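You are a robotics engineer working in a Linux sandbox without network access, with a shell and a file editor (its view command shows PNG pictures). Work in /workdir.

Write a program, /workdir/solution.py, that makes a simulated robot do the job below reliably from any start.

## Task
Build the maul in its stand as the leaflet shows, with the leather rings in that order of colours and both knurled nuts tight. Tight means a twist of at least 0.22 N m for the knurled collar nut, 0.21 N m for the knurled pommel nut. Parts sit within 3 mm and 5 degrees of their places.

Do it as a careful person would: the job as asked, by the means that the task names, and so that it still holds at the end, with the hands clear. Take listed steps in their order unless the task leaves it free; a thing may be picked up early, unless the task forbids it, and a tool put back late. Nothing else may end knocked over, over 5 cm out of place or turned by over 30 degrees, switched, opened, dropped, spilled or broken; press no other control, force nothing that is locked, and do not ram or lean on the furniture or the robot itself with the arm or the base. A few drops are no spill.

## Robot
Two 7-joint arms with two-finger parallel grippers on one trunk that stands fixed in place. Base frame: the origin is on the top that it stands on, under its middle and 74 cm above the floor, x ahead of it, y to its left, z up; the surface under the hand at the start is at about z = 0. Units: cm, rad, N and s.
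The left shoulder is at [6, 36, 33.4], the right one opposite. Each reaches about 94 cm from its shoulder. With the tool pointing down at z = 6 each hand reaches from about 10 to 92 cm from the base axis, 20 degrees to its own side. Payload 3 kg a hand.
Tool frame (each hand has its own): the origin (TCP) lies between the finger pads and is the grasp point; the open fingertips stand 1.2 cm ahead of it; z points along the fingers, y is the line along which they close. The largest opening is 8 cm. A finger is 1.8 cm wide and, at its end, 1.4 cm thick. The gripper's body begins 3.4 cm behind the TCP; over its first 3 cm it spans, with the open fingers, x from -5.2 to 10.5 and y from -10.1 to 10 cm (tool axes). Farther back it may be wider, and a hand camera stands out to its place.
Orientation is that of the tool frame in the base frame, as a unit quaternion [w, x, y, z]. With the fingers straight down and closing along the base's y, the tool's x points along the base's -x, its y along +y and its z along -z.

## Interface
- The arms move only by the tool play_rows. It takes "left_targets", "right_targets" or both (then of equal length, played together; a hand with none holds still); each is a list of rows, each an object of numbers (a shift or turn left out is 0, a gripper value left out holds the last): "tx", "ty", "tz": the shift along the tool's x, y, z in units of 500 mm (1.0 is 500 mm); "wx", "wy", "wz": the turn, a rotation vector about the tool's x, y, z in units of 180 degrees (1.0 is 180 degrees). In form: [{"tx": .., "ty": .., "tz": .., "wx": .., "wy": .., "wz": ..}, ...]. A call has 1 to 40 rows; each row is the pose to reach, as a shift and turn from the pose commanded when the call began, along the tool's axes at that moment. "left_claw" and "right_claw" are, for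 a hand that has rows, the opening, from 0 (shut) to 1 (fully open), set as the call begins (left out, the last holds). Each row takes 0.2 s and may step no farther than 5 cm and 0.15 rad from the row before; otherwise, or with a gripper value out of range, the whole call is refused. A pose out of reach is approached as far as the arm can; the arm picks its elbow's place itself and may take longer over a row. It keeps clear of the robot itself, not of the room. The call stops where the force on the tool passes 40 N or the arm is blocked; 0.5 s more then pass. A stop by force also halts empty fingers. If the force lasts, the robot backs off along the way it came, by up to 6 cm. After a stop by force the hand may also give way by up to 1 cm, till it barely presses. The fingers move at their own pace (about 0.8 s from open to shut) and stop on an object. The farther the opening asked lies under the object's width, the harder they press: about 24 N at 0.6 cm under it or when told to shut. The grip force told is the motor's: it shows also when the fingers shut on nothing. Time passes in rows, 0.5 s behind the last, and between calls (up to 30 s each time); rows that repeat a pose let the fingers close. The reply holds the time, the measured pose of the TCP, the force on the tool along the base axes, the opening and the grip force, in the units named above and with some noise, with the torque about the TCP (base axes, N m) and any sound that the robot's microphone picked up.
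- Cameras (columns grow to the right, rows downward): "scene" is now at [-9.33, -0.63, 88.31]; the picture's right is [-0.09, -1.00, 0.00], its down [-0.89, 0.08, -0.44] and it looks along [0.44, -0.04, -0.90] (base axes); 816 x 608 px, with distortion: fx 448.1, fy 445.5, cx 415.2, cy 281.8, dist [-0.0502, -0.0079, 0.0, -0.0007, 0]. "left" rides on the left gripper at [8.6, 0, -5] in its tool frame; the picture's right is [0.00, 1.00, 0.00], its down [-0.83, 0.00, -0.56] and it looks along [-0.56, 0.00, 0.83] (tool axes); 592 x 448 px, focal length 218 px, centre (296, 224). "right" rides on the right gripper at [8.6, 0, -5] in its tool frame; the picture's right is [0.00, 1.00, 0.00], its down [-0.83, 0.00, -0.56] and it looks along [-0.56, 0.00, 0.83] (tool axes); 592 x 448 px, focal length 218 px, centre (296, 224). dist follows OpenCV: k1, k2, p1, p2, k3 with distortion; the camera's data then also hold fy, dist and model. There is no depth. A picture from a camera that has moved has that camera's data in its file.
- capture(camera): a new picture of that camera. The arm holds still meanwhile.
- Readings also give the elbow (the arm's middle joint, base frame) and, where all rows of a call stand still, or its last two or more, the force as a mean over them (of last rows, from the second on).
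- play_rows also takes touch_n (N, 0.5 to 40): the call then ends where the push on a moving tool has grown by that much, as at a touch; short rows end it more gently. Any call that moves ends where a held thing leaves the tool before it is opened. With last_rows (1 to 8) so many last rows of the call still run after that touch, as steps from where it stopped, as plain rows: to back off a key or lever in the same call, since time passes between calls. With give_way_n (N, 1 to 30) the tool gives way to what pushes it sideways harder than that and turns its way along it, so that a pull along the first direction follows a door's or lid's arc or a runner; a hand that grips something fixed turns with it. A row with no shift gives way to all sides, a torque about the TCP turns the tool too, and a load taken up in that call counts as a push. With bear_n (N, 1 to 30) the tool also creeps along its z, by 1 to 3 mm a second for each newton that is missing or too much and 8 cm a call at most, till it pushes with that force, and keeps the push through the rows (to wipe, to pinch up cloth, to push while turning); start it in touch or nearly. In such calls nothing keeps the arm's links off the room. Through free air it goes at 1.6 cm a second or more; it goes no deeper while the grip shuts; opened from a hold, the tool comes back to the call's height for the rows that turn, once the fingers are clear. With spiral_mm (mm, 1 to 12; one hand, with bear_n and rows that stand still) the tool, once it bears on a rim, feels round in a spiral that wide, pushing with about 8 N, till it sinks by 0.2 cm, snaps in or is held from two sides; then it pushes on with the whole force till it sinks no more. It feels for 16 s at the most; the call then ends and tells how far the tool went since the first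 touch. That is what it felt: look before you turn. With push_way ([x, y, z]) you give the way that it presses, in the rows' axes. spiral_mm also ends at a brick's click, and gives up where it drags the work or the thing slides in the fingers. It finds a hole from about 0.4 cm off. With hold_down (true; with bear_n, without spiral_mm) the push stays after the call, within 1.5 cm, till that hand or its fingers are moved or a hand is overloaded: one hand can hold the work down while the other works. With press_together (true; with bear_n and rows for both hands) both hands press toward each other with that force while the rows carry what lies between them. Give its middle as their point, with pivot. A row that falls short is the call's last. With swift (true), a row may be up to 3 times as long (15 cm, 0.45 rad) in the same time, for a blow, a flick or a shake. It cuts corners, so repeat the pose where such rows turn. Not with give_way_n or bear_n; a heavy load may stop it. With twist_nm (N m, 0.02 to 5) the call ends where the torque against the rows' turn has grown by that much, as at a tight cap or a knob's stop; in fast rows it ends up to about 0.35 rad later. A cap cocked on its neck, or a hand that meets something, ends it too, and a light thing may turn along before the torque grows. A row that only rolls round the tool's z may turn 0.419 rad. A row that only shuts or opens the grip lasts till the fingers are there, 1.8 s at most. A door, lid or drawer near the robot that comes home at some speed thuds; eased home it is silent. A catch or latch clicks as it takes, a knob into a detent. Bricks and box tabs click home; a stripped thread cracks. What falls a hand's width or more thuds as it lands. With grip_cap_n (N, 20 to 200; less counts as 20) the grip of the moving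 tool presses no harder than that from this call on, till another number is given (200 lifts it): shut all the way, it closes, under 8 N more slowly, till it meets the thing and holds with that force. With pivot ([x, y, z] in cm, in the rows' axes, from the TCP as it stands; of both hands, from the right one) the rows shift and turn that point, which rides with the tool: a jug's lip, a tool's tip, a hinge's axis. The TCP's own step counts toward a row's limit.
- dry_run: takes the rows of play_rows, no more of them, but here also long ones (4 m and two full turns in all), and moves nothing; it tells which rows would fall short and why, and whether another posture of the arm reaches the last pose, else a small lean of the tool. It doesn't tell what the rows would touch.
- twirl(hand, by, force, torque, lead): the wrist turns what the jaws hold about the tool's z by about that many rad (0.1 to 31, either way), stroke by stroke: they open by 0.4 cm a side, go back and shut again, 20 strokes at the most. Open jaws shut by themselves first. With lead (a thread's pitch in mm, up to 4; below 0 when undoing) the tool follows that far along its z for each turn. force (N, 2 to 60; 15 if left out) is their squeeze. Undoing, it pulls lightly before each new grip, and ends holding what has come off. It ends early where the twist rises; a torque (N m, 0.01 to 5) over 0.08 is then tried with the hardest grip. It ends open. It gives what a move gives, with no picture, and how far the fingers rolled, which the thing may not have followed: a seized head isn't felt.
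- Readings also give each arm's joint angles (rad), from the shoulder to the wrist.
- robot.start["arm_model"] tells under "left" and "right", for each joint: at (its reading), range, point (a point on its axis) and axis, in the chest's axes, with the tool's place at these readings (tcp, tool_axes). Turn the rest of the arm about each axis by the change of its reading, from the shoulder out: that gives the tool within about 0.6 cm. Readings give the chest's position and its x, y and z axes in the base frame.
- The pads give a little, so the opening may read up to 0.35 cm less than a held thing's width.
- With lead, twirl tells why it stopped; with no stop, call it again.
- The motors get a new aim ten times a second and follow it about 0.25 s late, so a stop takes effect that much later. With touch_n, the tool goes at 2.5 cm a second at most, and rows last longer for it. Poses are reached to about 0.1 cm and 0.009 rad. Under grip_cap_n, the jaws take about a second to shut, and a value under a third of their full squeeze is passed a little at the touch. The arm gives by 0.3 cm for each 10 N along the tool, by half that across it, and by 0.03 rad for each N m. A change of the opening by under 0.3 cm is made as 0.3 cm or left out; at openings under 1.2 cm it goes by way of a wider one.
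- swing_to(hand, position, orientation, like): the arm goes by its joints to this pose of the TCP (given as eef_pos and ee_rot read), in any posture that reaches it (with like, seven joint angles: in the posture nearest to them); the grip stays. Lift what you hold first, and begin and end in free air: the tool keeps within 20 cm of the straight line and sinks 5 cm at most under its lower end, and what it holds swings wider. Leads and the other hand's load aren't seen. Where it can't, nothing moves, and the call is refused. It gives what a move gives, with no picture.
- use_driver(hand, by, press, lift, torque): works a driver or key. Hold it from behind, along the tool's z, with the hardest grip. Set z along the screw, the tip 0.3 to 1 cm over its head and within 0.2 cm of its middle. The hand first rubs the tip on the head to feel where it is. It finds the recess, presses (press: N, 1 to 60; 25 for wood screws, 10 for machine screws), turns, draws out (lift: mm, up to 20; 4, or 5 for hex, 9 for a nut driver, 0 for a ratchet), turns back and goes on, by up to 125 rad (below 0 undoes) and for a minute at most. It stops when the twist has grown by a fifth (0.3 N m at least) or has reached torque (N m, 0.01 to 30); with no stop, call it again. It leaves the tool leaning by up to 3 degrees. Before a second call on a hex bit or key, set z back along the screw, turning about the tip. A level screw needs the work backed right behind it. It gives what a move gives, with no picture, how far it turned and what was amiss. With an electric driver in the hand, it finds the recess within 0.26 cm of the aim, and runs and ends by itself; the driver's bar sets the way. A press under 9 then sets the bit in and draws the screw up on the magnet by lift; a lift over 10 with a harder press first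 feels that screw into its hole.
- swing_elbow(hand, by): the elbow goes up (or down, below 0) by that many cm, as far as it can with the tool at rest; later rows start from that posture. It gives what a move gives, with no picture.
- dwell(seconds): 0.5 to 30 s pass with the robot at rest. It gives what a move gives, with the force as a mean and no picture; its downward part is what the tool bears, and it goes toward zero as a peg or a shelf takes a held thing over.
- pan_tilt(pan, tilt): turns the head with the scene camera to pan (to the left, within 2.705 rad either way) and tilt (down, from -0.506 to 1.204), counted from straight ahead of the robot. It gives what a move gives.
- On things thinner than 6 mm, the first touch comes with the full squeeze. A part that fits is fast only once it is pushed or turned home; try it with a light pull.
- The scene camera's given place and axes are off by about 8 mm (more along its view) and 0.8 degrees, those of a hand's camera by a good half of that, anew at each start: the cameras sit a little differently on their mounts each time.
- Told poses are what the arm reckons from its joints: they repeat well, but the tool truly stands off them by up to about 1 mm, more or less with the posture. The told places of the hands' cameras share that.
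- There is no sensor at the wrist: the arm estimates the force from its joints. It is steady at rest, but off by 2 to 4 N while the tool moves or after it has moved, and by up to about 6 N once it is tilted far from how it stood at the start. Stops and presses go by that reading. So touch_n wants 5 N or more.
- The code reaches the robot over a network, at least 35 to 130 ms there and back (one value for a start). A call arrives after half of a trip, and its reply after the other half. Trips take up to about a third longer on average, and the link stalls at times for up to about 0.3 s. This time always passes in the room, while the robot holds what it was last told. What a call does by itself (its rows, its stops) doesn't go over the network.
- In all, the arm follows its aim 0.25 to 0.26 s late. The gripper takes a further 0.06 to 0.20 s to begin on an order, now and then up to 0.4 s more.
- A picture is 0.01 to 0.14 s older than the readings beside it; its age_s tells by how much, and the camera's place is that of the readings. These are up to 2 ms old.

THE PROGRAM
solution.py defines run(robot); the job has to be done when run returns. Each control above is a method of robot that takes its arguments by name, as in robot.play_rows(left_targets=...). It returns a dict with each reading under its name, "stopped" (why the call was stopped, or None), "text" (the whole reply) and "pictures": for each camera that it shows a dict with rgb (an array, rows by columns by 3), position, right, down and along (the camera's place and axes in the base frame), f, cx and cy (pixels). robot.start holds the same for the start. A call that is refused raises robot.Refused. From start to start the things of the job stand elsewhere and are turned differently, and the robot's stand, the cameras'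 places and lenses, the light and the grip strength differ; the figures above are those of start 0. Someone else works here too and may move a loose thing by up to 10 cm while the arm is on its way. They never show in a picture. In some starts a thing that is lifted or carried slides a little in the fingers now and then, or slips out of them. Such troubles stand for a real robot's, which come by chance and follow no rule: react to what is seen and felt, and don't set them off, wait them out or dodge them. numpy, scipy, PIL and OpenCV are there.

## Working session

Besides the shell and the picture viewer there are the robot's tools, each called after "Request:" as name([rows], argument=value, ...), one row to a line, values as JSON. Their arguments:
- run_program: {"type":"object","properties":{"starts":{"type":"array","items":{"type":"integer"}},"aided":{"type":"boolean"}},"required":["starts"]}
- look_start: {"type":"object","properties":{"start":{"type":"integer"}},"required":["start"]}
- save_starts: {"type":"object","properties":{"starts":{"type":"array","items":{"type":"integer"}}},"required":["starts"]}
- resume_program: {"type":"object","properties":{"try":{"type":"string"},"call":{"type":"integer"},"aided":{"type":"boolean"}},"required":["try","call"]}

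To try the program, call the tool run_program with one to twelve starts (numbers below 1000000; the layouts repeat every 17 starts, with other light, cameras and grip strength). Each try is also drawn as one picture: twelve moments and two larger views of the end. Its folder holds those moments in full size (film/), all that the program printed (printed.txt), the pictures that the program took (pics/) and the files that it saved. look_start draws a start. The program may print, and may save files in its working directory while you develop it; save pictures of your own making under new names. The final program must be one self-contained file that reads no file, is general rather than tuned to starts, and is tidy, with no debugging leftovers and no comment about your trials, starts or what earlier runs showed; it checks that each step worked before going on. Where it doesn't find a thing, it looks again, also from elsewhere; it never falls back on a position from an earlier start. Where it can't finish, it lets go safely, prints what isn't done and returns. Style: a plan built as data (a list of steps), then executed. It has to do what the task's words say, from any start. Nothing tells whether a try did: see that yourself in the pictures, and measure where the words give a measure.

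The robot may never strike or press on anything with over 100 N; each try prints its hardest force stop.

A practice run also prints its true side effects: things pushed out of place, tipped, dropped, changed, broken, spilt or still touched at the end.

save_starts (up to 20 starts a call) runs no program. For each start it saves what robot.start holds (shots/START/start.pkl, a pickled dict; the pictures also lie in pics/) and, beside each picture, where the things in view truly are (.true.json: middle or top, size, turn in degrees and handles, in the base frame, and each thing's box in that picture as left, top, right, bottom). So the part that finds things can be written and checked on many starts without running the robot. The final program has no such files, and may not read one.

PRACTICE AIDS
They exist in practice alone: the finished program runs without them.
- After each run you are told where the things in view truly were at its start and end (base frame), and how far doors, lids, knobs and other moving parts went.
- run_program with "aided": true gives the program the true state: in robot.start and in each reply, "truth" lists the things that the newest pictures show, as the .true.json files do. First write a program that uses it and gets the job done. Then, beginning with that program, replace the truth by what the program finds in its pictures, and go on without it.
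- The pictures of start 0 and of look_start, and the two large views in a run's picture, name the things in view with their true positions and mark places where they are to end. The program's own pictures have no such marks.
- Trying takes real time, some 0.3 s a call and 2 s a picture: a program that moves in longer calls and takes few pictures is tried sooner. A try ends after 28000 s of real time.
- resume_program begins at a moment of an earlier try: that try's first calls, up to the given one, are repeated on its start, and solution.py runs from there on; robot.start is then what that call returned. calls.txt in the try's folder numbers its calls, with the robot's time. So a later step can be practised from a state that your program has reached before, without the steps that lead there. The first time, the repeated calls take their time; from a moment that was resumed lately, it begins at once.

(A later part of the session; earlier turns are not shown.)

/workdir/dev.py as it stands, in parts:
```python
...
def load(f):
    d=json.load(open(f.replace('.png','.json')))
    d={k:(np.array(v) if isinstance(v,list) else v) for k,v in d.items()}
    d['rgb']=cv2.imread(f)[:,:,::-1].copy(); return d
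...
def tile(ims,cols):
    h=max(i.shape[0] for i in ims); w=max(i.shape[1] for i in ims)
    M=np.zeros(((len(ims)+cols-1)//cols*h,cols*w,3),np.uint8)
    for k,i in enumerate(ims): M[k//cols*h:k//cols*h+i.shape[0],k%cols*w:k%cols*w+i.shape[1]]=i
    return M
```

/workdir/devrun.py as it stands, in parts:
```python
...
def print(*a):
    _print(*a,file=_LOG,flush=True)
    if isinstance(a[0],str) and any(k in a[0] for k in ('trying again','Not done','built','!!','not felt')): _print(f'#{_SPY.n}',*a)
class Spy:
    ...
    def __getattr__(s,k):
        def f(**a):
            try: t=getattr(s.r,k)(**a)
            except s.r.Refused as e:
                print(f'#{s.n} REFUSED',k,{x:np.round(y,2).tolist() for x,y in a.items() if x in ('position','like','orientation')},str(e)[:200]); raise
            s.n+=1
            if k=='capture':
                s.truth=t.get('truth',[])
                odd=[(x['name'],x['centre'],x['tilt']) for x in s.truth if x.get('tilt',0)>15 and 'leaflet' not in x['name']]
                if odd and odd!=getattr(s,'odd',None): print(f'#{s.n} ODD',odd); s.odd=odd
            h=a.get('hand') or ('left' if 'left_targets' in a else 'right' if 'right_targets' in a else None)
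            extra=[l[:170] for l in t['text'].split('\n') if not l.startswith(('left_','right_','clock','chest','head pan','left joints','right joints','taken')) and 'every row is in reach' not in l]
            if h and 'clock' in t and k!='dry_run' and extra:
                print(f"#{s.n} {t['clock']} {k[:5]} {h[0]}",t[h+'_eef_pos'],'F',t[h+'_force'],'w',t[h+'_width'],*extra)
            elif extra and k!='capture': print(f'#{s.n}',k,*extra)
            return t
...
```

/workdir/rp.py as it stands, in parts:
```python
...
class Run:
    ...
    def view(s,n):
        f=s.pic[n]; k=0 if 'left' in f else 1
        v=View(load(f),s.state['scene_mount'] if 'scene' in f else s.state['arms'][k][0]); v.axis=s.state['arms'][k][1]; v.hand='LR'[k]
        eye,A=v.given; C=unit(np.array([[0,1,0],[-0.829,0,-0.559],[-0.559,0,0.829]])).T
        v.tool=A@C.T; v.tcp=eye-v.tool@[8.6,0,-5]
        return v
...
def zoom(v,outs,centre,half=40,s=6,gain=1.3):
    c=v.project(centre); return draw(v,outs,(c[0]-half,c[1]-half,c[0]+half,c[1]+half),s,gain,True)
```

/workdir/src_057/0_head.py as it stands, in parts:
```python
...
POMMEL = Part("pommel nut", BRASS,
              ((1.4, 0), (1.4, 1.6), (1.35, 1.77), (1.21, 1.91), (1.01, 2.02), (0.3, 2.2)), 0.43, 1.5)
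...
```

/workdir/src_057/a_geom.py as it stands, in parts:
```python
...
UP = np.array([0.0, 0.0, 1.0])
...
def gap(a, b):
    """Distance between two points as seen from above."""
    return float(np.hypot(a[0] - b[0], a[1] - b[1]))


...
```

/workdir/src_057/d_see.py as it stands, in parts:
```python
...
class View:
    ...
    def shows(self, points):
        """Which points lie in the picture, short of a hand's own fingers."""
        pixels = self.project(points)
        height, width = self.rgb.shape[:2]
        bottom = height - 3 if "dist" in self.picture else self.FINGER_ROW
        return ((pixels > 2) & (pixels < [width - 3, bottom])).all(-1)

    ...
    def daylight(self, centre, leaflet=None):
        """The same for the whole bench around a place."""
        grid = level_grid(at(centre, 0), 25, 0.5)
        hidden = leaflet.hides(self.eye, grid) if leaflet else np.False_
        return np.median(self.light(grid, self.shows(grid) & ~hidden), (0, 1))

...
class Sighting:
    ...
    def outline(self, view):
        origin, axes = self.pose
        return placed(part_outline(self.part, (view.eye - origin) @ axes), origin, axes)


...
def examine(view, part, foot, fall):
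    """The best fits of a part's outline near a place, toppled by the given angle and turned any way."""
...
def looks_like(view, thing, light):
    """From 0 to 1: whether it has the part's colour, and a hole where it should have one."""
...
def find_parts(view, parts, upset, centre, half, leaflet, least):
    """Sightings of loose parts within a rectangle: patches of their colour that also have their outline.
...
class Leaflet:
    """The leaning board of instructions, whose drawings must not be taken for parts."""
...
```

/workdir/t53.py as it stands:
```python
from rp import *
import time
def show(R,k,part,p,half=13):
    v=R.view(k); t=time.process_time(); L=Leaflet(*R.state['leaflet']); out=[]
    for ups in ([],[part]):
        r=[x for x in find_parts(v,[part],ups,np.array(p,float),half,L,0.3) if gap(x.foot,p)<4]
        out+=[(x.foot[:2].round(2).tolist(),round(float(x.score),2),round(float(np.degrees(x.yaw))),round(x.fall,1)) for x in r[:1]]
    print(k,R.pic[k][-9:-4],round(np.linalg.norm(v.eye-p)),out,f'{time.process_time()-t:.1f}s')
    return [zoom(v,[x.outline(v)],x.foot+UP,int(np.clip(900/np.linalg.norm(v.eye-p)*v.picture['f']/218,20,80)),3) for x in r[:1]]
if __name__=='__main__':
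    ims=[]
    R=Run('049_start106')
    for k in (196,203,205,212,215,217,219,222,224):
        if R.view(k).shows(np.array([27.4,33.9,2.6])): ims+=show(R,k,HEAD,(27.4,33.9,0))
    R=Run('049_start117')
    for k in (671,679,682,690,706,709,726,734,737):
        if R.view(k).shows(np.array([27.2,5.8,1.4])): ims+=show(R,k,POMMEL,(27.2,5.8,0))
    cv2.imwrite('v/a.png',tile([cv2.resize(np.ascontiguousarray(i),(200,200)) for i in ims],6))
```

```bash
cd /workdir; echo == 212; grep -B8 -A3 "head has slipped" runs/057_start212/log.txt | cut -c1-240; echo == 215; grep -n "40 N\|force limit\|passed\|blocked" runs/057_start215/log.txt | cut -c1-400; echo == 208; grep -B3 -A2 "stopped on its way" runs/057_start208/log.txt | cut -c1-400; echo == 216; grep -A12 "STATE done 17" runs/057_start216/log.txt | cut -c1-200
```

```text
== 212
#144 sits_at brass washer 2.2 True 
#144 STATE done 4
#153 find_parts []
#153 sharpen nylon head [35.39 44.35  0.  ] -0.0 0.84 fall 0.0 
#156 find_parts []
#156 sharpen nylon head [35.39 44.32  0.  ] -0.0 0.84 fall 0.0 
#161 find_held nylon head foot [35.44 44.29 -0.  ] intool [-0.1   0.06  5.23] lean [ 0.3 -0.1] yaw -0.0 
#162 272.9 play_ l [35.39, 44.31, 18.68] F [-1.2, 1.5, -1.5] w 1.97 heard: thud stopped in row 7 (left hand): the held thing left the tool; the commanded pose is now the measured one
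the nylon head has slipped out of the fingers; trying again
#163 276.0 swing l [31.33, 63.75, 14.74] F [-0.1, 0.0, -1.4] w 0.0 heard: thud
#167 find_parts []
#169 find_parts []
== 215
15:#96 177.8 play_ r [27.52, 1.43, 1.57] F [1.9, -2.2, -0.1] w 3.07 stops so far: 1, the hardest at 40 N stopped in row 9 (right hand): the force on the tool passed its limit at 40 N (the readings are from after the stop); the commanded pose is now the measured one
16:#97 179.0 play_ r [27.52, 1.44, 1.57] F [1.8, -2.2, 0.0] w 4.58 stops so far: 1, the hardest at 40 N
17:#98 180.8 play_ r [27.44, 1.35, 13.58] F [0.7, -2.2, -1.5] w 4.58 stops so far: 1, the hardest at 40 N
19:#99 183.6 swing r [56.49, -26.08, 25.44] F [-0.4, -0.7, 0.6] w 4.58 stops so far: 1, the hardest at 40 N
20:#100 186.4 swing r [48.22, -71.77, 39.49] F [0.2, -2.1, -1.2] w 4.58 stops so far: 1, the hardest at 40 N
21:#101 189.4 swing r [5.64, -88.1, 44.9] F [-1.1, -2.2, 1.0] w 4.58 stops so far: 1, the hardest at 40 N
22:#102 190.9 swing r [-18.09, -88.71, 41.99] F [-0.4, -1.4, -0.7] w 4.58 stops so far: 1, the hardest at 40 N
23:#103 pan_tilt stops so far: 1, the hardest at 40 N
25:#105 195.7 swing r [2.16, -86.79, 39.98] F [-0.6, -3.4, -0.6] w 4.58 stops so far: 1, the hardest at 40 N
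26:#106 198.5 swing r [44.99, -72.19, 37.03] F [1.0, -2.3, 1.7] w 4.58 stops so far: 1, the hardest at 40 N
27:#107 200.5 swing r [60.66, -27.65, 33.67] F [1.7, -4.7, 1.4] w 4.58 stops so far: 1, the hardest at 40 N
28:#108 204.3 swing r [30.9, 21.29, 32.29] F [0.0, -2.6, 1.3] w 4.58 stops so far: 1, the hardest at 40 N
29:#110 205.6 play_ r [30.9, 21.3, 32.29] F [0.0, -2.7, 1.3] w 3.48 stops so far: 1, the hardest at 40 N
32:#113 207.6 play_ r [30.67, 21.36, 23.28] F [-1.2, -2.6, 1.9] w 3.48 stops so far: 1, the hardest at 40 N
35:#116 208.8 play_ r [30.65, 21.36, 23.29] F [-1.2, -2.6, 1.9] w 3.48 stops so far: 1, the hardest at 40 N
36:#117 212.6 play_ r [30.69, 21.34, 18.77] F [-0.3, -1.3, -0.3] w 3.48 stops so far: 1, the hardest at 40 N
37:#118 214.0 play_ r [30.69, 21.34, 18.77] F [-0.4, -1.5, -0.3] w 0.75 stops so far: 1, the hardest at 40 N
39:#120 216.1 play_ r [30.68, 21.36, 32.29] F [0.1, -2.0, -2.8] w 0.75 stops so far: 1, the hardest at 40 N
40:#121 218.3 swing r [36.0, 9.65, 29.82] F [0.3, -1.6, -0.5] w 0.75 stops so far: 1, the hardest at 40 N
43:#124 220.9 play_ r [36.11, 9.44, 21.66] F [-1.9, -2.9, -0.7] w 0.75 stops so far: 1, the hardest at 40 N
45:#126 222.0 play_ r [36.07, 9.6, 21.75] F [-1.8, -3.3, -2.9] w 0.75 stops so far: 1, the hardest at 40 N
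46:#127 224.2 play_ r [36.1, 9.62, 20.0] F [1.3, -3.3, 0.5] w 0.75 stops so far: 1, the hardest at 40 N stopped in row 8 (right hand): the force on the tool changed by as much as was asked; the commanded pose now lies on the row's line, as far along as the tool got
47:#128 225.4 play_ r [36.1, 9.62, 20.0] F [1.6, -3.4, 2.2] w 3.46 stops so far: 1, the hardest at 40 N
48:#129 226.8 play_ r [36.11, 9.54, 26.51] F [-0.2, -0.1, -0.6] w 3.46 stops so far: 1, the hardest at 40 N
52:#131 230.2 swing r [60.33, -27.78, 31.32] F [-0.6, -1.7, 0.6] w 3.46 stops so far: 1, the hardest at 40 N
53:#132 233.0 swing r [48.14, -70.73, 36.38] F [2.5, -1.6, -0.3] w 3.46 stops so far: 1, the hardest at 40 N
54:#133 236.0 swing r [8.42, -89.71, 41.4] F [0.8, -0.6, 1.3] w 3.46 stops so far: 1, the hardest at 40 N
55:#134 237.5 swing r [-18.13, -88.7, 41.94] F [2.3, -3.0, 0.8] w 3.46 stops so far: 1, the hardest at 40 N
56:#135 240.5 swing l [32.66, 80.02, 27.06] F [-1.3, -0.9, 0.3] w 8.01 stops so far: 1, the hardest at 40 N
57:#136 244.0 swing l [44.93, 37.98, 14.84] F [-1.2, -0.5, -0.4] w 8.01 stops so far: 1, the hardest at 40 N
58:#138 245.3 play_ l [44.93, 37.99, 14.84] F [-1.3, -0.4, -0.1] w 6.19 stops so far: 1, the hardest at 40 N
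61:#141 247.4 play_ l [44.76, 37.94, 5.86] F [-1.8, -2.1, 1.9] w 6.19 stops so far: 1, the hardest at 40 N
64:#144 248.7 play_ l [44.75, 37.95, 5.87] F [-1.9, -2.1, 2.0] w 6.19 stops so far: 1, the hardest at 40 N
65:#145 252.5 play_ l [44.76, 37.9, 1.31] F [-2.2, -1.0, 0.6] w 6.19 stops so far: 1, the hardest at 40 N
66:#146 254.4 play_ l [44.76, 37.91, 1.32] F [-1.9, -0.7, 0.5] w 4.73 stops so far: 1, the hardest at 40 N
68:#148 256.6 play_ l [44.71, 37.91, 14.86] F [-0.5, -1.3, -0.7] w 4.73 stops so far: 1, the hardest at 40 N
69:#149 258.8 swing l [38.07, 13.36, 25.22] F [0.5, -0.1, -1.0] w 4.73 stops so far: 1, the hardest at 40 N
70:#150 259.9 swing l [36.1, 9.45, 26.44] F [-1.7, -0.1, -0.1] w 4.73 stops so far: 1, the hardest at 40 N
73:#153 261.4 play_ l [36.06, 9.41, 23.5] F [-0.5, 0.0, -0.3] w 4.73 stops so far: 1, the hardest at 40 N
74:#154 265.6 play_ l [36.1, 9.4, 19.24] F [-0.6, -1.3, -1.2] w 4.73 stops so far: 1, the hardest at 40 N
75:#155 266.7 play_ l [36.1, 9.4, 19.24] F [-0.4, -1.3, -0.3] w 6.24 heard: thud stops so far: 1, the hardest at 40 N
76:#156 268.1 play_ l [36.03, 9.47, 26.52] F [-0.8, 0.1, -0.2] w 6.24 stops so far: 1, the hardest at 40 N
80:#158 271.8 swing l [52.19, 44.48, 32.0] F [-1.4, -1.4, -0.8] w 6.24 stops so far: 1, the hardest at 40 N
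81:#159 274.1 swing l [30.37, 82.95, 37.2] F [-0.9, -2.7, -0.7] w 6.24 stops so far: 1, the hardest at 40 N
82:#160 276.9 swing l [-18.0, 88.78, 42.01] F [-1.3, -1.2, 0.8] w 6.24 stops so far: 1, the hardest at 40 N
83:#161 279.3 swing r [14.71, -88.76, 44.15] F [-0.5, -2.8, 1.4] w 3.46 stops so far: 1, the hardest at 40 N
84:#162 281.3 swing r [46.43, -70.25, 42.15] F [0.5, -3.2, 0.5] w 3.46 stops so far: 1, the hardest at 40 N
85:#163 284.0 swing r [58.61, -35.93, 40.07] F [0.1, -3.2, -0.5] w 3.46 stops so far: 1, the hardest at 40 N
86:#164 286.1 swing r [54.42, 11.49, 31.89] F [-0.2, -3.3, -0.3] w 3.46 stops so far: 1, the hardest at 40 N
87:#165 287.3 swing r [45.12, 24.55, 18.72] F [1.0, -4.8, 1.1] w 3.46 stops so far: 1, the hardest at 40 N
88:#167 288.8 play_ r [45.1, 24.55, 18.67] F [1.3, -4.8, 0.6] w 6.55 stops so far: 1, the hardest at 40 N
91:#170 290.8 play_ r [45.06, 24.73, 9.65] F [-0.7, -2.8, 0.6] w 6.55 stops so far: 1, the hardest at 40 N
94:#173 292.2 play_ r [45.06, 24.72, 9.67] F [-0.6, -2.8, 0.6] w 6.55 stops so far: 1, the hardest at 40 N
95:#174 296.0 play_ r [45.02, 24.68, 5.22] F [-1.3, -1.5, 2.5] w 6.55 stops so far: 1, the hardest at 40 N
96:#175 298.0 play_ r [45.02, 24.69, 5.23] F [-1.5, -1.4, 2.5] w 5.2 stops so far: 1, the hardest at 40 N
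98:#177 300.6 play_ r [45.03, 24.62, 18.74] F [0.4, -0.9, -2.0] w 5.2 stops so far: 1, the hardest at 40 N
99:#178 304.7 swing r [35.95, 9.55, 32.21] F [-1.5, -2.9, -2.7] w 5.2 stops so far: 1, the hardest at 40 N
102:#181 306.6 play_ r [36.03, 9.51, 27.39] F [-0.8, -2.6, -1.7] w 5.2 stops so far: 1, the hardest at 40 N
103:#182 313.8 play_ r [35.98, 9.46, 19.3] F [-0.3, -1.2, -1.7] w 5.2 stops so far: 1, the hardest at 40 N
104:#183 314.9 play_ r [35.98, 9.46, 19.3] F [-0.4, -1.3, -0.3] w 6.6 heard: thud stops so far: 1, the hardest at 40 N
105:#184 316.3 play_ r [35.97, 9.46, 26.57] F [0.0, -1.8, -2.5] w 6.6 stops so far: 1, the hardest at 40 N
109:#186 319.3 swing r [60.24, -27.94, 31.43] F [-2.2, -0.3, 1.7] w 6.6 stops so far: 1, the hardest at 40 N
110:#187 322.0 swing r [48.12, -70.7, 36.42] F [0.7, -1.5, -0.1] w 6.6 stops so far: 1, the hardest at 40 N
111:#188 324.2 swing r [8.25, -89.68, 41.45] F [0.0, -1.9, 0.8] w 6.6 stops so far: 1, the hardest at 40 N
112:#189 326.6 swing r [-17.96, -88.78, 41.97] F [-1.3, -1.2, -0.2] w 6.6 stops so far: 1, the hardest at 40 N
113:#190 329.0 swing l [27.86, 87.46, 31.72] F [-0.9, -1.6, 0.3] w 6.24 stops so far: 1, the hardest at 40 N
114:#191 330.6 swing l [54.45, 52.22, 22.44] F [-0.7, -1.0, 1.5] w 6.24 stops so far: 1, the hardest at 40 N
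115:#192 332.2 swing l [44.14, 13.57, 14.86] F [-0.8, 0.9, 0.3] w 6.24 stops so far: 1, the hardest at 40 N
116:#194 334.3 play_ l [44.27, 13.61, 14.87] F [-3.0, -0.7, -0.1] w 5.15 stops so far: 1, the hardest at 40 N
119:#197 336.3 play_ l [44.29, 13.53, 5.81] F [-0.5, -1.1, 1.2] w 5.15 stops so far: 1, the hardest at 40 N
122:#200 337.6 play_ l [44.3, 13.55, 5.82] F [-0.4, -1.2, 1.1] w 5.15 stops so far: 1, the hardest at 40 N
123:#201 341.4 play_ l [44.4, 13.58, 1.36] F [-0.9, -0.7, 1.4] w 5.15 stops so far: 1, the hardest at 40 N
124:#202 342.8 play_ l [44.41, 13.59, 1.36] F [-0.6, -0.4, 1.7] w 3.64 stops so far: 1, the hardest at 40 N
126:#204 345.1 play_ l [44.33, 13.55, 14.87] F [-2.1, -1.3, -1.8] w 3.64 stops so far: 1, the hardest at 40 N
127:#205 346.7 swing l [43.86, 12.01, 19.45] F [-2.1, 0.4, -1.1] w 3.64 stops so far: 1, the hardest at 40 N
128:#206 348.2 swing l [39.4, 10.92, 25.75] F [-0.6, -1.0, -0.1] w 3.64 stops so far: 1, the hardest at 40 N
129:#207 349.4 swing l [36.08, 9.46, 25.73] F [0.9, -0.4, 0.0] w 3.64 stops so far: 1, the hardest at 40 N
132:#210 350.8 play_ l [35.97, 9.42, 23.59] F [-1.8, -0.7, -1.0] w 3.64 stops so far: 1, the hardest at 40 N
133:#211 354.9 play_ l [36.02, 9.4, 19.33] F [-0.8, -2.4, -0.4] w 3.64 stops so far: 1, the hardest at 40 N
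134:#212 356.1 play_ l [36.02, 9.39, 19.34] F [-0.8, -2.4, 0.9] w 5.15 stops so far: 1, the hardest at 40 N
135:#213 357.6 play_ l [36.02, 9.44, 26.48] F [1.2, -1.2, 0.0] w 5.15 stops so far: 1, the hardest at 40 N
139:#215 360.9 swing l [50.23, 19.7, 31.09] F [-0.4, -1.3, 0.7] w 5.15 stops so far: 1, the hardest at 40 N
140:#216 362.9 swing l [40.59, 17.26, 14.21] F [-0.5, -1.1, 1.6] w 5.15 stops so far: 1, the hardest at 40 N
141:#218 363.9 play_ l [40.59, 17.24, 14.2] F [-0.5, -1.0, 1.8] w 5.15 stops so far: 1, the hardest at 40 N
142:#219 365.5 play_ l [36.07, 9.48, 14.22] F [0.4, 0.1, 0.9] w 5.15 stops so far: 1, the hardest at 40 N
144:#221 367.2 play_ l [36.03, 9.45, 10.66] F [-0.8, -2.6, 2.0] w 5.15 stops so far: 1, the hardest at 40 N
145:#222 368.4 play_ l [36.01, 9.46, 10.67] F [-1.2, -2.5, 2.0] w 3.67 stops so far: 1, the hardest at 40 N
146:#223 372.6 play_ l [36.04, 9.43, 10.58] F [-4.7, -1.7, -0.6] w 3.67 stops so far: 1, the hardest at 40 N
147:#224 373.8 play_ l [36.07, 9.42, 10.6] F [-2.6, -2.7, -0.8] w 5.17 stops so far: 1, the hardest at 40 N
149:#225 378.0 play_ l [36.07, 9.48, 10.68] F [0.7, -1.5, 2.2] w 5.17 stops so far: 1, the hardest at 40 N
150:#226 379.1 play_ l [36.06, 9.48, 10.67] F [0.5, -1.8, 1.4] w 3.72 stops so far: 1, the hardest at 40 N
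151:#227 383.3 play_ l [36.02, 9.44, 10.61] F [-5.1, 0.1, -0.7] w 3.72 stops so far: 1, the hardest at 40 N
152:#228 384.6 play_ l [36.05, 9.45, 10.62] F [-2.8, -0.5, -0.5] w 5.12 stops so far: 1, the hardest at 40 N
154:#229 388.8 play_ l [36.07, 9.48, 10.7] F [-0.3, -0.5, 1.9] w 5.12 stops so far: 1, the hardest at 40 N
155:#230 390.2 play_ l [36.05, 9.48, 10.7] F [-1.0, -1.1, 2.1] w 3.69 stops so far: 1, the hardest at 40 N
156:#231 394.3 play_ l [36.05, 9.45, 10.65] F [-3.9, -2.7, 0.3] w 3.69 stops so far: 1, the hardest at 40 N
157:#232 395.7 play_ l [36.05, 9.45, 10.65] F [-1.2, -2.5, 0.5] w 5.2 stops so far: 1, the hardest at 40 N
159:#233 399.9 play_ l [36.1, 9.43, 10.68] F [-1.7, -0.3, 2.8] w 5.2 stops so far: 1, the hardest at 40 N
160:#234 401.3 play_ l [36.07, 9.43, 10.68] F [-1.8, -0.4, 2.9] w 3.72 stops so far: 1, the hardest at 40 N
161:#235 405.5 play_ l [36.07, 9.44, 10.61] F [-2.5, -0.9, -0.1] w 3.69 stops so far: 1, the hardest at 40 N
162:#236 406.7 play_ l [36.07, 9.44, 10.62] F [-1.6, -2.6, 0.8] w 5.2 stops so far: 1, the hardest at 40 N
164:#237 410.9 play_ l [36.11, 9.48, 10.66] F [-0.8, -1.2, 1.2] w 5.2 stops so far: 1, the hardest at 40 N
165:#238 412.2 play_ l [36.07, 9.47, 10.65] F [0.4, 0.1, 0.9] w 3.74 stops so far: 1, the hardest at 40 N
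166:#239 417.2 play_ l [36.02, 9.46, 10.59] F [-2.3, -2.5, -0.7] w 3.74 stops so far: 1, the hardest at 40 N
167:#240 419.4 play_ l [36.04, 9.47, 10.6] F [-2.4, -1.8, -1.1] w 5.15 stops so far: 1, the hardest at 40 N
169:#241 423.6 play_ l [36.05, 9.48, 10.67] F [0.1, -0.5, 1.1] w 5.15 stops so far: 1, the hardest at 40 N
170:#242 425.0 play_ l [36.04, 9.45, 10.66] F [-1.3, 0.5, 1.5] w 3.64 stops so far: 1, the hardest at 40 N
171:#243 429.1 play_ l [36.05, 9.45, 10.61] F [-4.3, -0.5, 0.7] w 3.64 stops so far: 1, the hardest at 40 N
172:#244 430.3 play_ l [36.1, 9.35, 10.62] F [-1.8, -1.4, 0.0] w 5.15 stops so far: 1, the hardest at 40 N
174:#245 434.5 play_ l [36.11, 9.39, 10.71] F [-0.5, 0.3, 1.4] w 5.15 stops so far: 1, the hardest at 40 N
175:#246 436.4 play_ l [36.08, 9.38, 10.7] F [-0.5, 0.4, 1.6] w 3.74 stops so far: 1, the hardest at 40 N
176:#247 440.6 play_ l [36.03, 9.48, 10.61] F [-5.2, -2.8, 0.8] w 3.74 stops so far: 1, the hardest at 40 N
177:#248 441.8 play_ l [36.07, 9.45, 10.63] F [-1.6, -2.2, 1.3] w 5.15 stops so far: 1, the hardest at 40 N
179:#249 446.0 play_ l [36.12, 9.37, 10.68] F [-0.6, -1.2, 2.7] w 5.15 stops so far: 1, the hardest at 40 N
180:#250 447.9 play_ l [36.06, 9.41, 10.69] F [-0.7, -0.2, 2.2] w 3.69 stops so far: 1, the hardest at 40 N
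181:#251 452.1 play_ l [36.05, 9.4, 10.64] F [-5.3, -1.0, 0.3] w 3.69 stops so far: 1, the hardest at 40 N
182:#252 453.2 play_ l [36.07, 9.4, 10.64] F [-2.5, -1.4, -0.1] w 5.2 stops so far: 1, the hardest at 40 N
184:#253 457.4 play_ l [36.08, 9.43, 10.72] F [0.3, 0.0, 1.3] w 5.2 stops so far: 1, the hardest at 40 N
185:#254 459.1 play_ l [36.06, 9.42, 10.71] F [0.1, 0.1, 1.4] w 3.72 stops so far: 1, the hardest at 40 N
186:#255 463.3 play_ l [36.09, 9.4, 10.68] F [-2.4, -1.8, 1.8] w 3.69 stops so far: 1, the hardest at 40 N
187:#256 464.5 play_ l [36.09, 9.4, 10.67] F [-1.4, -2.5, 1.4] w 5.2 stops so far: 1, the hardest at 40 N
189:#257 468.7 play_ l [36.04, 9.44, 10.74] F [-0.2, -2.4, 0.6] w 5.2 stops so far: 1, the hardest at 40 N
190:#258 470.1 play_ l [36.03, 9.44, 10.74] F [-1.4, -2.0, 0.9] w 3.72 stops so far: 1, the hardest at 40 N
191:#259 474.2 play_ l [36.06, 9.39, 10.7] F [-4.5, -2.6, 2.7] w 3.72 stops so far: 1, the hardest at 40 N
192:#260 475.4 play_ l [36.06, 9.39, 10.69] F [-2.0, -1.0, 0.4] w 5.12 stops so far: 1, the hardest at 40 N
194:#261 479.6 play_ l [36.08, 9.38, 10.72] F [-1.0, -0.7, 1.5] w 5.12 stops so far: 1, the hardest at 40 N
195:#262 481.0 play_ l [36.05, 9.37, 10.71] F [-0.9, -0.9, 0.6] w 3.64 stops so far: 1, the hardest at 40 N
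196:#263 485.2 play_ l [36.03, 9.4, 10.66] F [-4.4, -0.1, 0.7] w 3.64 stops so far: 1, the hardest at 40 N
197:#264 486.6 play_ l [36.03, 9.4, 10.66] F [-4.1, -2.1, 0.0] w 5.15 stops so far: 1, the hardest at 40 N
199:#265 490.8 play_ l [36.11, 9.4, 10.7] F [-0.5, -1.3, 0.6] w 5.15 stops so far: 1, the hardest at 40 N
200:#266 492.7 play_ l [36.08, 9.39, 10.7] F [-1.0, -1.0, 0.7] w 3.72 stops so far: 1, the hardest at 40 N
< truncated lines 147-365 >
...: 1, the hardest at 40 N
509:#550 907.2 play_ r [35.98, 9.51, 19.38] F [-1.7, -1.9, 2.7] w 3.04 stops so far: 1, the hardest at 40 N
510:#551 908.4 play_ r [35.98, 9.51, 19.38] F [-1.6, -1.8, 2.8] w 4.63 stops so far: 1, the hardest at 40 N
511:#552 909.8 play_ r [35.99, 9.54, 26.53] F [0.3, -3.3, 0.8] w 4.63 stops so far: 1, the hardest at 40 N
515:#554 912.8 swing r [60.25, -27.92, 31.38] F [-0.1, -2.7, -1.4] w 4.63 stops so far: 1, the hardest at 40 N
516:#555 915.6 swing r [48.1, -70.75, 36.44] F [0.4, -2.4, -0.3] w 4.63 stops so far: 1, the hardest at 40 N
517:#556 918.4 swing r [8.38, -89.71, 41.43] F [1.0, -3.4, -0.6] w 4.63 stops so far: 1, the hardest at 40 N
518:#557 919.9 swing r [-18.07, -88.69, 42.02] F [0.6, -4.5, 0.5] w 4.63 stops so far: 1, the hardest at 40 N
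519:#558 922.5 swing l [32.97, 83.78, 42.1] F [-0.6, 0.6, -0.2] w 4.63 stops so far: 1, the hardest at 40 N
520:#559 925.5 swing l [57.44, 42.29, 41.94] F [-0.5, -1.1, 2.0] w 4.63 stops so far: 1, the hardest at 40 N
521:#560 927.2 swing l [57.9, 10.34, 28.98] F [-1.4, -1.0, 0.5] w 4.63 stops so far: 1, the hardest at 40 N
522:#561 929.6 swing l [36.84, -15.82, 14.84] F [0.3, -1.1, -0.1] w 4.63 stops so far: 1, the hardest at 40 N
523:#563 930.7 play_ l [36.85, -15.84, 14.84] F [-0.1, -1.9, 0.2] w 4.63 stops so far: 1, the hardest at 40 N
526:#566 932.6 play_ l [36.84, -15.84, 5.88] F [-1.6, -1.2, 0.4] w 4.63 stops so far: 1, the hardest at 40 N
529:#569 933.9 play_ l [36.84, -15.85, 5.9] F [-1.3, -1.2, 0.4] w 4.63 stops so far: 1, the hardest at 40 N
530:#570 937.7 play_ l [36.83, -15.85, 1.37] F [-1.1, -0.5, 1.5] w 4.63 stops so far: 1, the hardest at 40 N
531:#571 938.9 play_ l [36.83, -15.84, 1.36] F [-1.0, -0.5, 1.4] w 3.07 stops so far: 1, the hardest at 40 N
533:#573 941.1 play_ l [36.81, -15.87, 14.87] F [-1.3, -2.2, -0.4] w 3.07 stops so far: 1, the hardest at 40 N
534:#574 943.2 swing l [36.1, 9.47, 25.37] F [-1.1, -1.3, 0.1] w 3.07 stops so far: 1, the hardest at 40 N
537:#577 944.6 play_ l [36.04, 9.5, 23.49] F [-0.5, -0.6, 0.6] w 3.07 stops so far: 1, the hardest at 40 N
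538:#578 948.8 play_ l [36.05, 9.51, 19.28] F [-0.8, -0.5, 0.0] w 3.07 stops so far: 1, the hardest at 40 N
539:#579 950.2 play_ l [36.05, 9.51, 19.28] F [-0.7, -0.2, 0.2] w 4.58 stops so far: 1, the hardest at 40 N
540:#580 951.5 play_ l [36.0, 9.51, 26.5] F [-0.2, -1.4, 0.4] w 4.58 stops so far: 1, the hardest at 40 N
544:#582 953.8 swing l [35.53, 0.95, 25.5] F [-0.6, -0.6, 0.1] w 4.58 stops so far: 1, the hardest at 40 N
545:#583 955.0 swing l [33.23, -3.17, 14.87] F [-1.3, -1.0, 1.0] w 4.58 stops so far: 1, the hardest at 40 N
546:#585 956.1 play_ l [33.21, -3.16, 14.85] F [-0.9, -0.6, 1.2] w 4.58 stops so far: 1, the hardest at 40 N
549:#588 958.0 play_ l [33.17, -3.14, 5.83] F [-2.6, -1.4, -0.8] w 4.58 stops so far: 1, the hardest at 40 N
552:#591 959.4 play_ l [33.18, -3.14, 5.85] F [-2.5, -1.5, -0.7] w 4.58 stops so far: 1, the hardest at 40 N
553:#592 963.2 play_ l [33.2, -3.17, 1.38] F [0.5, -1.5, 1.7] w 4.58 stops so far: 1, the hardest at 40 N
554:#593 964.4 play_ l [33.2, -3.17, 1.38] F [0.6, -1.6, 2.0] w 3.09 stops so far: 1, the hardest at 40 N
556:#595 966.5 play_ l [33.15, -3.13, 14.87] F [-0.7, -1.4, -0.4] w 3.09 stops so far: 1, the hardest at 40 N
557:#596 968.2 swing l [37.01, 2.79, 23.43] F [0.5, -2.4, -1.1] w 3.09 stops so far: 1, the hardest at 40 N
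558:#597 969.3 swing l [36.08, 9.49, 25.38] F [-0.3, -1.9, 1.2] w 3.09 stops so far: 1, the hardest at 40 N
561:#600 970.6 play_ l [35.99, 9.53, 23.54] F [-0.6, -1.2, -0.1] w 3.09 stops so far: 1, the hardest at 40 N
562:#601 974.8 play_ l [36.01, 9.46, 19.27] F [-2.2, -1.7, 1.4] w 3.09 stops so far: 1, the hardest at 40 N
563:#602 976.0 play_ l [36.01, 9.46, 19.26] F [-2.4, -1.8, 1.3] w 4.6 stops so far: 1, the hardest at 40 N
564:#603 977.4 play_ l [35.98, 9.48, 26.51] F [-0.4, -2.2, -0.9] w 4.6 stops so far: 1, the hardest at 40 N
568:#605 981.5 swing l [27.36, -8.95, 14.81] F [0.3, -2.4, 0.7] w 4.6 stops so far: 1, the hardest at 40 N
569:#607 982.5 play_ l [27.38, -8.93, 14.82] F [0.5, -2.3, 0.4] w 4.6 stops so far: 1, the hardest at 40 N
572:#610 984.4 play_ l [27.43, -8.89, 5.83] F [-1.4, -2.2, 1.5] w 4.6 stops so far: 1, the hardest at 40 N
575:#613 985.7 play_ l [27.43, -8.88, 5.85] F [-1.5, -2.0, 1.7] w 4.6 stops so far: 1, the hardest at 40 N
576:#614 989.5 play_ l [27.36, -8.92, 1.39] F [-1.7, -0.7, 0.7] w 4.6 stops so far: 1, the hardest at 40 N
577:#615 990.9 play_ l [27.36, -8.92, 1.39] F [-1.9, -0.7, 0.7] w 3.09 stops so far: 1, the hardest at 40 N
579:#617 993.1 play_ l [27.39, -8.87, 14.82] F [-0.4, -0.5, 1.4] w 3.09 stops so far: 1, the hardest at 40 N
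580:#618 994.5 swing l [32.38, -2.88, 21.21] F [-0.8, -3.1, 0.0] w 3.09 stops so far: 1, the hardest at 40 N
581:#619 995.9 swing l [36.11, 9.51, 25.36] F [-1.2, -2.2, -0.7] w 3.09 stops so far: 1, the hardest at 40 N
584:#622 997.2 play_ l [35.99, 9.53, 23.59] F [-0.8, -3.6, 0.1] w 3.09 stops so far: 1, the hardest at 40 N
585:#623 1000.7 play_ l [36.03, 9.48, 19.99] F [-1.1, -1.5, 2.4] w 3.09 stops so far: 1, the hardest at 40 N stopped in row 15 (left hand): the force on the tool changed by as much as was asked; the commanded pose now lies on the row's line, as far along as the tool got
586:#624 1001.9 play_ l [36.03, 9.48, 19.98] F [-1.1, -1.6, 1.7] w 4.6 stops so far: 1, the hardest at 40 N
587:#625 1003.3 play_ l [35.98, 9.55, 26.5] F [-0.8, -2.0, -1.0] w 4.6 stops so far: 1, the hardest at 40 N
591:#627 1005.8 swing l [41.06, 30.1, 29.1] F [-1.8, -2.8, 0.1] w 4.6 stops so far: 1, the hardest at 40 N
593:#628 1009.0 swing l [30.9, 75.11, 40.25] F [-1.2, -2.2, 0.0] w 4.6 stops so far: 1, the hardest at 40 N
594:#629 1012.0 swing l [-18.2, 88.7, 41.98] F [-2.0, -2.3, -1.4] w 4.6 stops so far: 1, the hardest at 40 N
595:#630 1014.5 swing r [8.18, -89.72, 41.43] F [1.0, -2.3, 0.2] w 4.63 stops so far: 1, the hardest at 40 N
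596:#631 1016.9 swing r [50.06, -68.3, 38.14] F [-1.7, -4.7, -0.1] w 4.63 stops so far: 1, the hardest at 40 N
597:#632 1020.0 swing r [59.5, -21.57, 34.76] F [1.3, -1.5, 1.2] w 4.63 stops so far: 1, the hardest at 40 N
598:#633 1022.4 swing r [59.66, 10.63, 28.15] F [-0.5, -2.7, -0.7] w 4.63 stops so far: 1, the hardest at 40 N
599:#634 1024.3 swing r [37.87, 36.95, 14.82] F [0.3, -3.5, -0.2] w 4.63 stops so far: 1, the hardest at 40 N
600:#636 1025.4 play_ r [37.92, 36.97, 14.86] F [-0.1, -2.4, 0.0] w 4.63 stops so far: 1, the hardest at 40 N
603:#639 1027.2 play_ r [37.94, 36.95, 5.88] F [-1.4, -1.9, 1.1] w 4.63 stops so far: 1, the hardest at 40 N
606:#642 1028.4 play_ r [37.94, 36.94, 5.86] F [-1.4, -2.0, 1.0] w 4.63 stops so far: 1, the hardest at 40 N
607:#643 1032.2 play_ r [37.88, 36.95, 1.38] F [-0.5, 0.2, 0.5] w 4.63 stops so far: 1, the hardest at 40 N
608:#644 1033.9 play_ r [37.88, 36.95, 1.38] F [-0.6, 0.1, 0.6] w 3.3 stops so far: 1, the hardest at 40 N
610:#646 1036.1 play_ r [37.93, 37.0, 14.88] F [-0.8, -0.8, -1.2] w 3.3 stops so far: 1, the hardest at 40 N
611:#647 1039.4 swing r [36.01, 9.48, 25.53] F [2.6, 0.1, 0.5] w 3.22 stops so far: 1, the hardest at 40 N
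614:#650 1040.7 play_ r [36.02, 9.41, 23.57] F [0.3, -2.8, 2.7] w 3.22 stops so far: 1, the hardest at 40 N
615:#651 1043.7 play_ r [36.01, 9.42, 20.95] F [1.4, -2.5, 5.8] w 3.22 stops so far: 1, the hardest at 40 N
616:#652 1045.3 play_ r [36.01, 9.42, 20.8] F [0.6, -2.6, 0.7] w 4.81 stops so far: 1, the hardest at 40 N
617:#653 1046.7 play_ r [35.98, 9.44, 26.51] F [-1.3, -2.0, 0.1] w 4.81 stops so far: 1, the hardest at 40 N
621:#655 1050.4 swing r [60.16, -27.82, 31.39] F [1.3, -1.8, 1.1] w 4.81 stops so far: 1, the hardest at 40 N
622:#656 1053.8 swing r [48.11, -70.71, 36.42] F [-0.8, -1.6, 0.3] w 4.81 stops so far: 1, the hardest at 40 N
623:#657 1055.9 swing r [8.2, -89.68, 41.48] F [1.5, -2.6, 2.1] w 4.81 stops so far: 1, the hardest at 40 N
624:#658 1058.4 swing r [-18.05, -88.83, 42.04] F [-0.7, -1.1, -0.7] w 4.81 stops so far: 1, the hardest at 40 N
625:#659 1061.7 swing l [37.41, 82.3, 36.19] F [-0.5, -2.3, -1.8] w 4.6 stops so far: 1, the hardest at 40 N
626:#660 1065.0 swing l [58.87, 33.03, 30.54] F [-1.8, -1.7, 0.8] w 4.6 stops so far: 1, the hardest at 40 N
627:#661 1066.9 swing l [41.19, 2.87, 22.35] F [-2.6, -0.8, 1.0] w 4.6 stops so far: 1, the hardest at 40 N
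628:#662 1069.7 swing l [21.27, -4.02, 14.96] F [0.1, -2.2, -1.2] w 4.6 stops so far: 1, the hardest at 40 N
629:#664 1070.8 play_ l [21.27, -4.02, 14.96] F [-0.2, -1.9, -1.1] w 4.19 stops so far: 1, the hardest at 40 N
632:#667 1072.6 play_ l [21.2, -4.04, 6.02] F [0.0, -0.7, -0.3] w 4.19 stops so far: 1, the hardest at 40 N
635:#670 1073.8 play_ l [21.21, -4.13, 6.02] F [0.0, -1.3, -0.6] w 4.19 stops so far: 1, the hardest at 40 N
636:#671 1077.6 play_ l [21.22, -4.1, 1.53] F [-1.0, -1.8, 1.2] w 4.19 stops so far: 1, the hardest at 40 N
637:#672 1079.0 play_ l [21.22, -4.1, 1.52] F [-1.1, -1.7, 1.1] w 2.76 stops so far: 1, the hardest at 40 N
639:#674 1081.3 play_ l [21.16, -4.09, 14.96] F [-0.2, -2.7, 0.5] w 2.76 stops so far: 1, the hardest at 40 N
640:#675 1083.0 swing l [29.22, 4.2, 22.62] F [-2.3, -1.4, -1.5] w 2.76 stops so far: 1, the hardest at 40 N
641:#676 1084.3 swing l [36.17, 9.44, 25.41] F [-2.0, -3.6, -2.0] w 2.76 stops so far: 1, the hardest at 40 N
644:#679 1085.6 play_ l [35.92, 9.25, 23.64] F [-1.2, -2.2, 0.4] w 2.76 stops so far: 1, the hardest at 40 N
645:#680 1087.2 play_ l [35.93, 9.25, 23.17] F [-1.2, -1.8, 0.2] w 2.76 stops so far: 1, the hardest at 40 N stopped in row 5 (left hand): the force on the tool changed by as much as was asked; the commanded pose now lies on the row's line, as far along as the tool got
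646:#681 1088.2 play_ l [36.07, 9.49, 25.37] F [-0.8, -2.9, -1.8] w 2.76 stops so far: 1, the hardest at 40 N
649:#683 1089.4 play_ l [35.85, 9.42, 23.61] F [0.0, -2.6, -0.8] w 2.76 stops so far: 1, the hardest at 40 N
650:#684 1090.9 play_ l [35.9, 9.33, 23.14] F [-0.9, -3.6, 1.2] w 2.76 stops so far: 1, the hardest at 40 N stopped in row 5 (left hand): the force on the tool changed by as much as was asked; the commanded pose now lies on the row's line, as far along as the tool got
651:#685 1091.9 play_ l [36.02, 9.5, 25.42] F [-1.4, -2.2, -2.1] w 2.76 stops so far: 1, the hardest at 40 N
654:#687 1093.1 play_ l [36.04, 9.39, 23.61] F [-1.0, -2.1, 0.0] w 2.76 stops so far: 1, the hardest at 40 N
655:#688 1094.9 play_ l [36.05, 9.38, 22.63] F [-1.7, -2.3, 2.1] w 2.76 stops so far: 1, the hardest at 40 N stopped in row 6 (left hand): the force on the tool changed by as much as was asked; the commanded pose now lies on the row's line, as far along as the tool got
656:#689 1096.1 play_ l [36.04, 9.38, 22.62] F [-1.5, -3.0, 1.5] w 4.16 stops so far: 1, the hardest at 40 N
657:#690 1097.3 play_ l [36.01, 9.41, 26.51] F [-0.3, -1.6, 0.8] w 4.16 stops so far: 1, the hardest at 40 N
661:#692 1099.6 swing l [36.06, 9.47, 25.4] F [-0.6, -3.0, -0.2] w 4.16 stops so far: 1, the hardest at 40 N
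662:#694 1100.6 play_ l [36.07, 9.47, 25.42] F [-0.5, -3.2, -0.2] w 4.16 stops so far: 1, the hardest at 40 N
663:#695 1101.6 play_ l [36.07, 9.47, 25.41] F [-0.5, -3.3, 0.1] w 4.16 stops so far: 1, the hardest at 40 N
665:#697 1103.1 play_ l [36.08, 9.44, 22.63] F [0.6, -2.3, 1.3] w 4.16 stops so far: 1, the hardest at 40 N
666:#698 1158.8 twirl l [35.96, 9.51, 22.33] F [-1.0, -2.9, -0.5] w 4.21 stops so far: 1, the hardest at 40 N fingers rolled: 14.992 strokes: 6
667:#699 1159.8 play_ l [35.96, 9.51, 22.33] F [-0.9, -2.7, -0.3] w 4.21 stops so far: 1, the hardest at 40 N
668:#700 1161.0 play_ l [36.04, 9.49, 25.37] F [-0.2, -2.0, -2.3] w 4.21 stops so far: 1, the hardest at 40 N
670:#702 1162.7 play_ l [36.08, 9.46, 22.34] F [-1.0, -1.3, 2.0] w 4.21 stops so far: 1, the hardest at 40 N
671:#703 1228.5 twirl l [35.94, 9.5, 22.02] F [-1.1, -1.1, 1.4] w 4.19 stops so far: 1, the hardest at 40 N fingers rolled: 14.992 strokes: 6
672:#704 1229.5 play_ l [35.94, 9.5, 22.02] F [-1.1, -1.3, 1.4] w 4.19 stops so far: 1, the hardest at 40 N
673:#705 1230.7 play_ l [36.02, 9.54, 25.4] F [-1.1, -2.4, -1.4] w 4.19 stops so far: 1, the hardest at 40 N
675:#707 1232.4 play_ l [36.05, 9.53, 22.02] F [-1.1, -1.7, 0.1] w 4.19 stops so far: 1, the hardest at 40 N
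676:#708 1272.8 twirl l [35.94, 9.52, 21.88] F [-0.7, -1.4, 1.4] w 4.19 stops so far: 1, the hardest at 40 N fingers rolled: 7.697 strokes: 4
677:#709 1273.8 play_ l [35.94, 9.52, 21.88] F [-0.6, -1.4, 1.4] w 4.19 stops so far: 1, the hardest at 40 N
678:#710 1275.0 play_ l [35.96, 9.46, 25.43] F [-1.8, -2.3, 0.6] w 4.19 stops so far: 1, the hardest at 40 N
680:#712 1276.7 play_ l [36.09, 9.48, 21.87] F [-0.9, -2.1, 1.8] w 4.19 stops so far: 1, the hardest at 40 N
681:#713 1289.5 twirl l [36.07, 9.5, 21.84] F [-2.5, -1.0, -0.4] w 4.19 stops so far: 1, the hardest at 40 N fingers rolled: 0.035 strokes: 2 stopped: the twist at the wrist rose to the torque asked for
682:#714 1290.5 play_ l [36.07, 9.5, 21.83] F [-2.7, -1.1, 0.1] w 4.19 stops so far: 1, the hardest at 40 N
683:#715 1291.7 play_ l [36.03, 9.53, 25.39] F [-0.5, -1.5, -1.3] w 4.19 stops so far: 1, the hardest at 40 N
685:#717 1293.4 play_ l [36.02, 9.51, 21.93] F [-1.2, -1.0, 1.1] w 4.19 stops so far: 1, the hardest at 40 N
686:#718 1306.4 twirl l [35.99, 9.52, 21.93] F [-0.8, -0.9, 0.4] w 4.19 stops so far: 1, the hardest at 40 N fingers rolled: 0.035 strokes: 2 stopped: the twist at the wrist rose to the torque asked for
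687:#719 1307.4 play_ l [35.99, 9.52, 21.93] F [-0.8, -1.0, 0.4] w 4.19 stops so far: 1, the hardest at 40 N
688:#720 1308.6 play_ l [36.08, 9.46, 25.4] F [-0.2, -2.2, 1.2] w 4.19 stops so far: 1, the hardest at 40 N
690:#722 1309.7 play_ l [36.09, 9.47, 25.38] F [-0.2, -2.1, 1.4] w 4.19 stops so far: 1, the hardest at 40 N
692:#723 1312.0 swing l [52.43, 44.31, 31.23] F [-2.7, -2.1, 0.0] w 4.19 stops so far: 1, the hardest at 40 N
693:#724 1314.2 swing l [30.67, 83.1, 36.77] F [-1.8, -2.2, 1.4] w 4.19 stops so far: 1, the hardest at 40 N
694:#725 1316.5 swing l [-18.17, 88.7, 42.0] F [-0.9, -2.9, 0.6] w 4.19 stops so far: 1, the hardest at 40 N
== 208
#466 sharpen red leather ring [24.71  0.21  0.  ] 0.0 0.75 fall 0.0 
#471 find_held red leather ring foot [24.72  0.23 -0.  ] intool [-0.    0.06  1.38] lean [ 1.7 -0.1] yaw 0.0 
#473 786.5 swing l [28.12, 0.71, 19.02] F [-1.4, -2.0, 0.0] w 0.0 heard: thud stopped (left hand): the held thing left the tool; the commanded pose is now the measured one
the left arm was stopped on its way; trying again
#479 find_parts [('red l', [25.5, 2.0], 0.77, 0.0, 0.0)]
sits 0.35461074 0.24174368
== 216
#544 STATE done 17
#549 find_parts []
the pommel nut is not where it was seen; trying again
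#557 find_parts []
#562 find_parts []
#564 find_parts []
#571 find_parts []
#574 find_parts []
#576 find_parts []
#578 find_parts []
#581 find_parts []
#583 find_parts []
#585 find_parts []
```

```bash
cd /workdir && sed -i "s/if not l.startswith(('left_',/if not l.startswith(('stops so far','left_',/" devrun.py; sed -n 10,15p runs/057_start215/log.txt | cut -c1-170; echo == 216; grep -A24 "STATE done 17" runs/057_start216/log.txt | tail -12 | cut -c1-150; python3 - <<'E'
import pickle,glob
d=pickle.load(open('/workdir/runs/057_start216/state_544.pkl','rb')); print([(n,f[:2].round(1).tolist(),round(float(s),2)) for n,f,s,*_ in d['loose']])
E
```

```text
#83 find_parts []
#83 sharpen brown leather ring [36.61 19.05  0.  ] 0.0 0.75 fall 0.0 
#88 find_held brown leather ring foot [36.6  19.11  0.  ] intool [0.01 0.04 1.62] lean [-14.6   0. ] yaw 0.0 
#90 find_held brown leather ring foot [36.54 17.14  7.67] intool [0.02 0.04 1.63] lean [-14.9   0. ] yaw -0.0 
#93 find_held brown leather ring foot [27.09  1.52 11.99] intool [0.02 0.06 1.65] lean [-14.8   0. ] yaw 75.0 
#96 177.8 play_ r [27.52, 1.43, 1.57] F [1.9, -2.2, -0.1] w 3.07 stops so far: 1, the hardest at 40 N stopped in row 9 (right hand): the force on the tool passed its limi
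== 216
no pommel nut is to be seen; trying again
#590 find_parts [('pomme', [22.2, 41.9], 0.67, -0.44, 1.6)]
#597 find_parts [('pomme', [22.5, 42.3], 0.75, 0.0, 0.0)]
the pommel nut is not where it was seen; trying again
#603 find_parts [('pomme', [22.5, 42.2], 0.77, 0.0, 0.0)]
#603 sharpen pommel nut [22.49 42.25  0.  ] 0.0 0.77 fall 0.0 
#606 find_parts [('pomme', [22.5, 42.2], 0.74, 0.0, 0.0)]
#606 sharpen pommel nut [22.52 42.23  0.  ] -0.0 0.74 fall 0.0 
#611 find_held pommel nut foot [22.52 42.27 -0.  ] intool [-0.33  0.05  1.69] lean [27.7 -0. ] yaw 0.0 
#613 find_held pommel nut foot [25.79 40.33  7.  ] intool [-0.31  0.05  1.63] lean [28. -0.] yaw 0.0 
#621 find_held pommel nut foot [26.83  2.57 12.03] intool [-0.31  0.03  1.61] lean [28.4 -0. ] yaw -165.1 
#624 1008.9 play_ r [26.3, 2.61, 1.62] F [0.5, -1.3, -0.1] w 2.74 stopped in row 9 (right hand): the force on the tool changed by as much as was asked
[('butt plate', [50.0, 28.9], 0.49), ('pommel nut', [22.3, 42.2], 0.64)]
```

```bash
cd /workdir && cat > t61.py <<'E'
from t53 import *
R=Run('057_start216'); L=Leaflet(*R.state['leaflet']); p=np.array([22.5,42.25,0]); ims=[]
for k in (549,557,562,564,571,590,597):
    if k not in R.pic: continue
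    v=R.view(k); 
    if not v.shows(p): print(k,'not shown'); continue
    r=[x for x in find_parts(v,[POMMEL],[],p,13,L,0.1) if gap(x.foot,p)<4]
    t=examine(v,POMMEL,p,0)[0]
    print(k,R.pic[k][-9:-4],round(np.linalg.norm(v.eye-p)),[(x.foot[:2].round(1).tolist(),round(float(x.score),2)) for x in r],'direct',t.foot[:2],round(float(t.score),2),round(float(looks_like(v,t,v.daylight(p,L))),2))
    ims.append(cv2.resize(np.ascontiguousarray(zoom(v,[t.outline(v)],p+UP,45,3)),(240,240)))
cv2.imwrite('v/a.png',tile(ims,4))
E
python3 t61.py
```

```text
549 right 17 [([22.5, 42.2], 0.44)] direct [22.5  42.21] 0.72 0.62
557 scene 103 [([22.4, 42.2], 0.64)] direct [22.26 42.25] 0.84 0.74
562 right 40 [([22.6, 42.3], 0.76)] direct [22.59 42.34] 0.78 0.98
564 right 46 [([22.5, 42.4], 0.69)] direct [22.5  42.35] 0.77 0.89
571 not shown
590 scene 103 [([22.2, 42.2], 0.64)] direct [22.26 42.25] 0.84 0.75
597 right 18 [([22.5, 42.3], 0.75)] direct [22.5  42.29] 0.75 0.99
```

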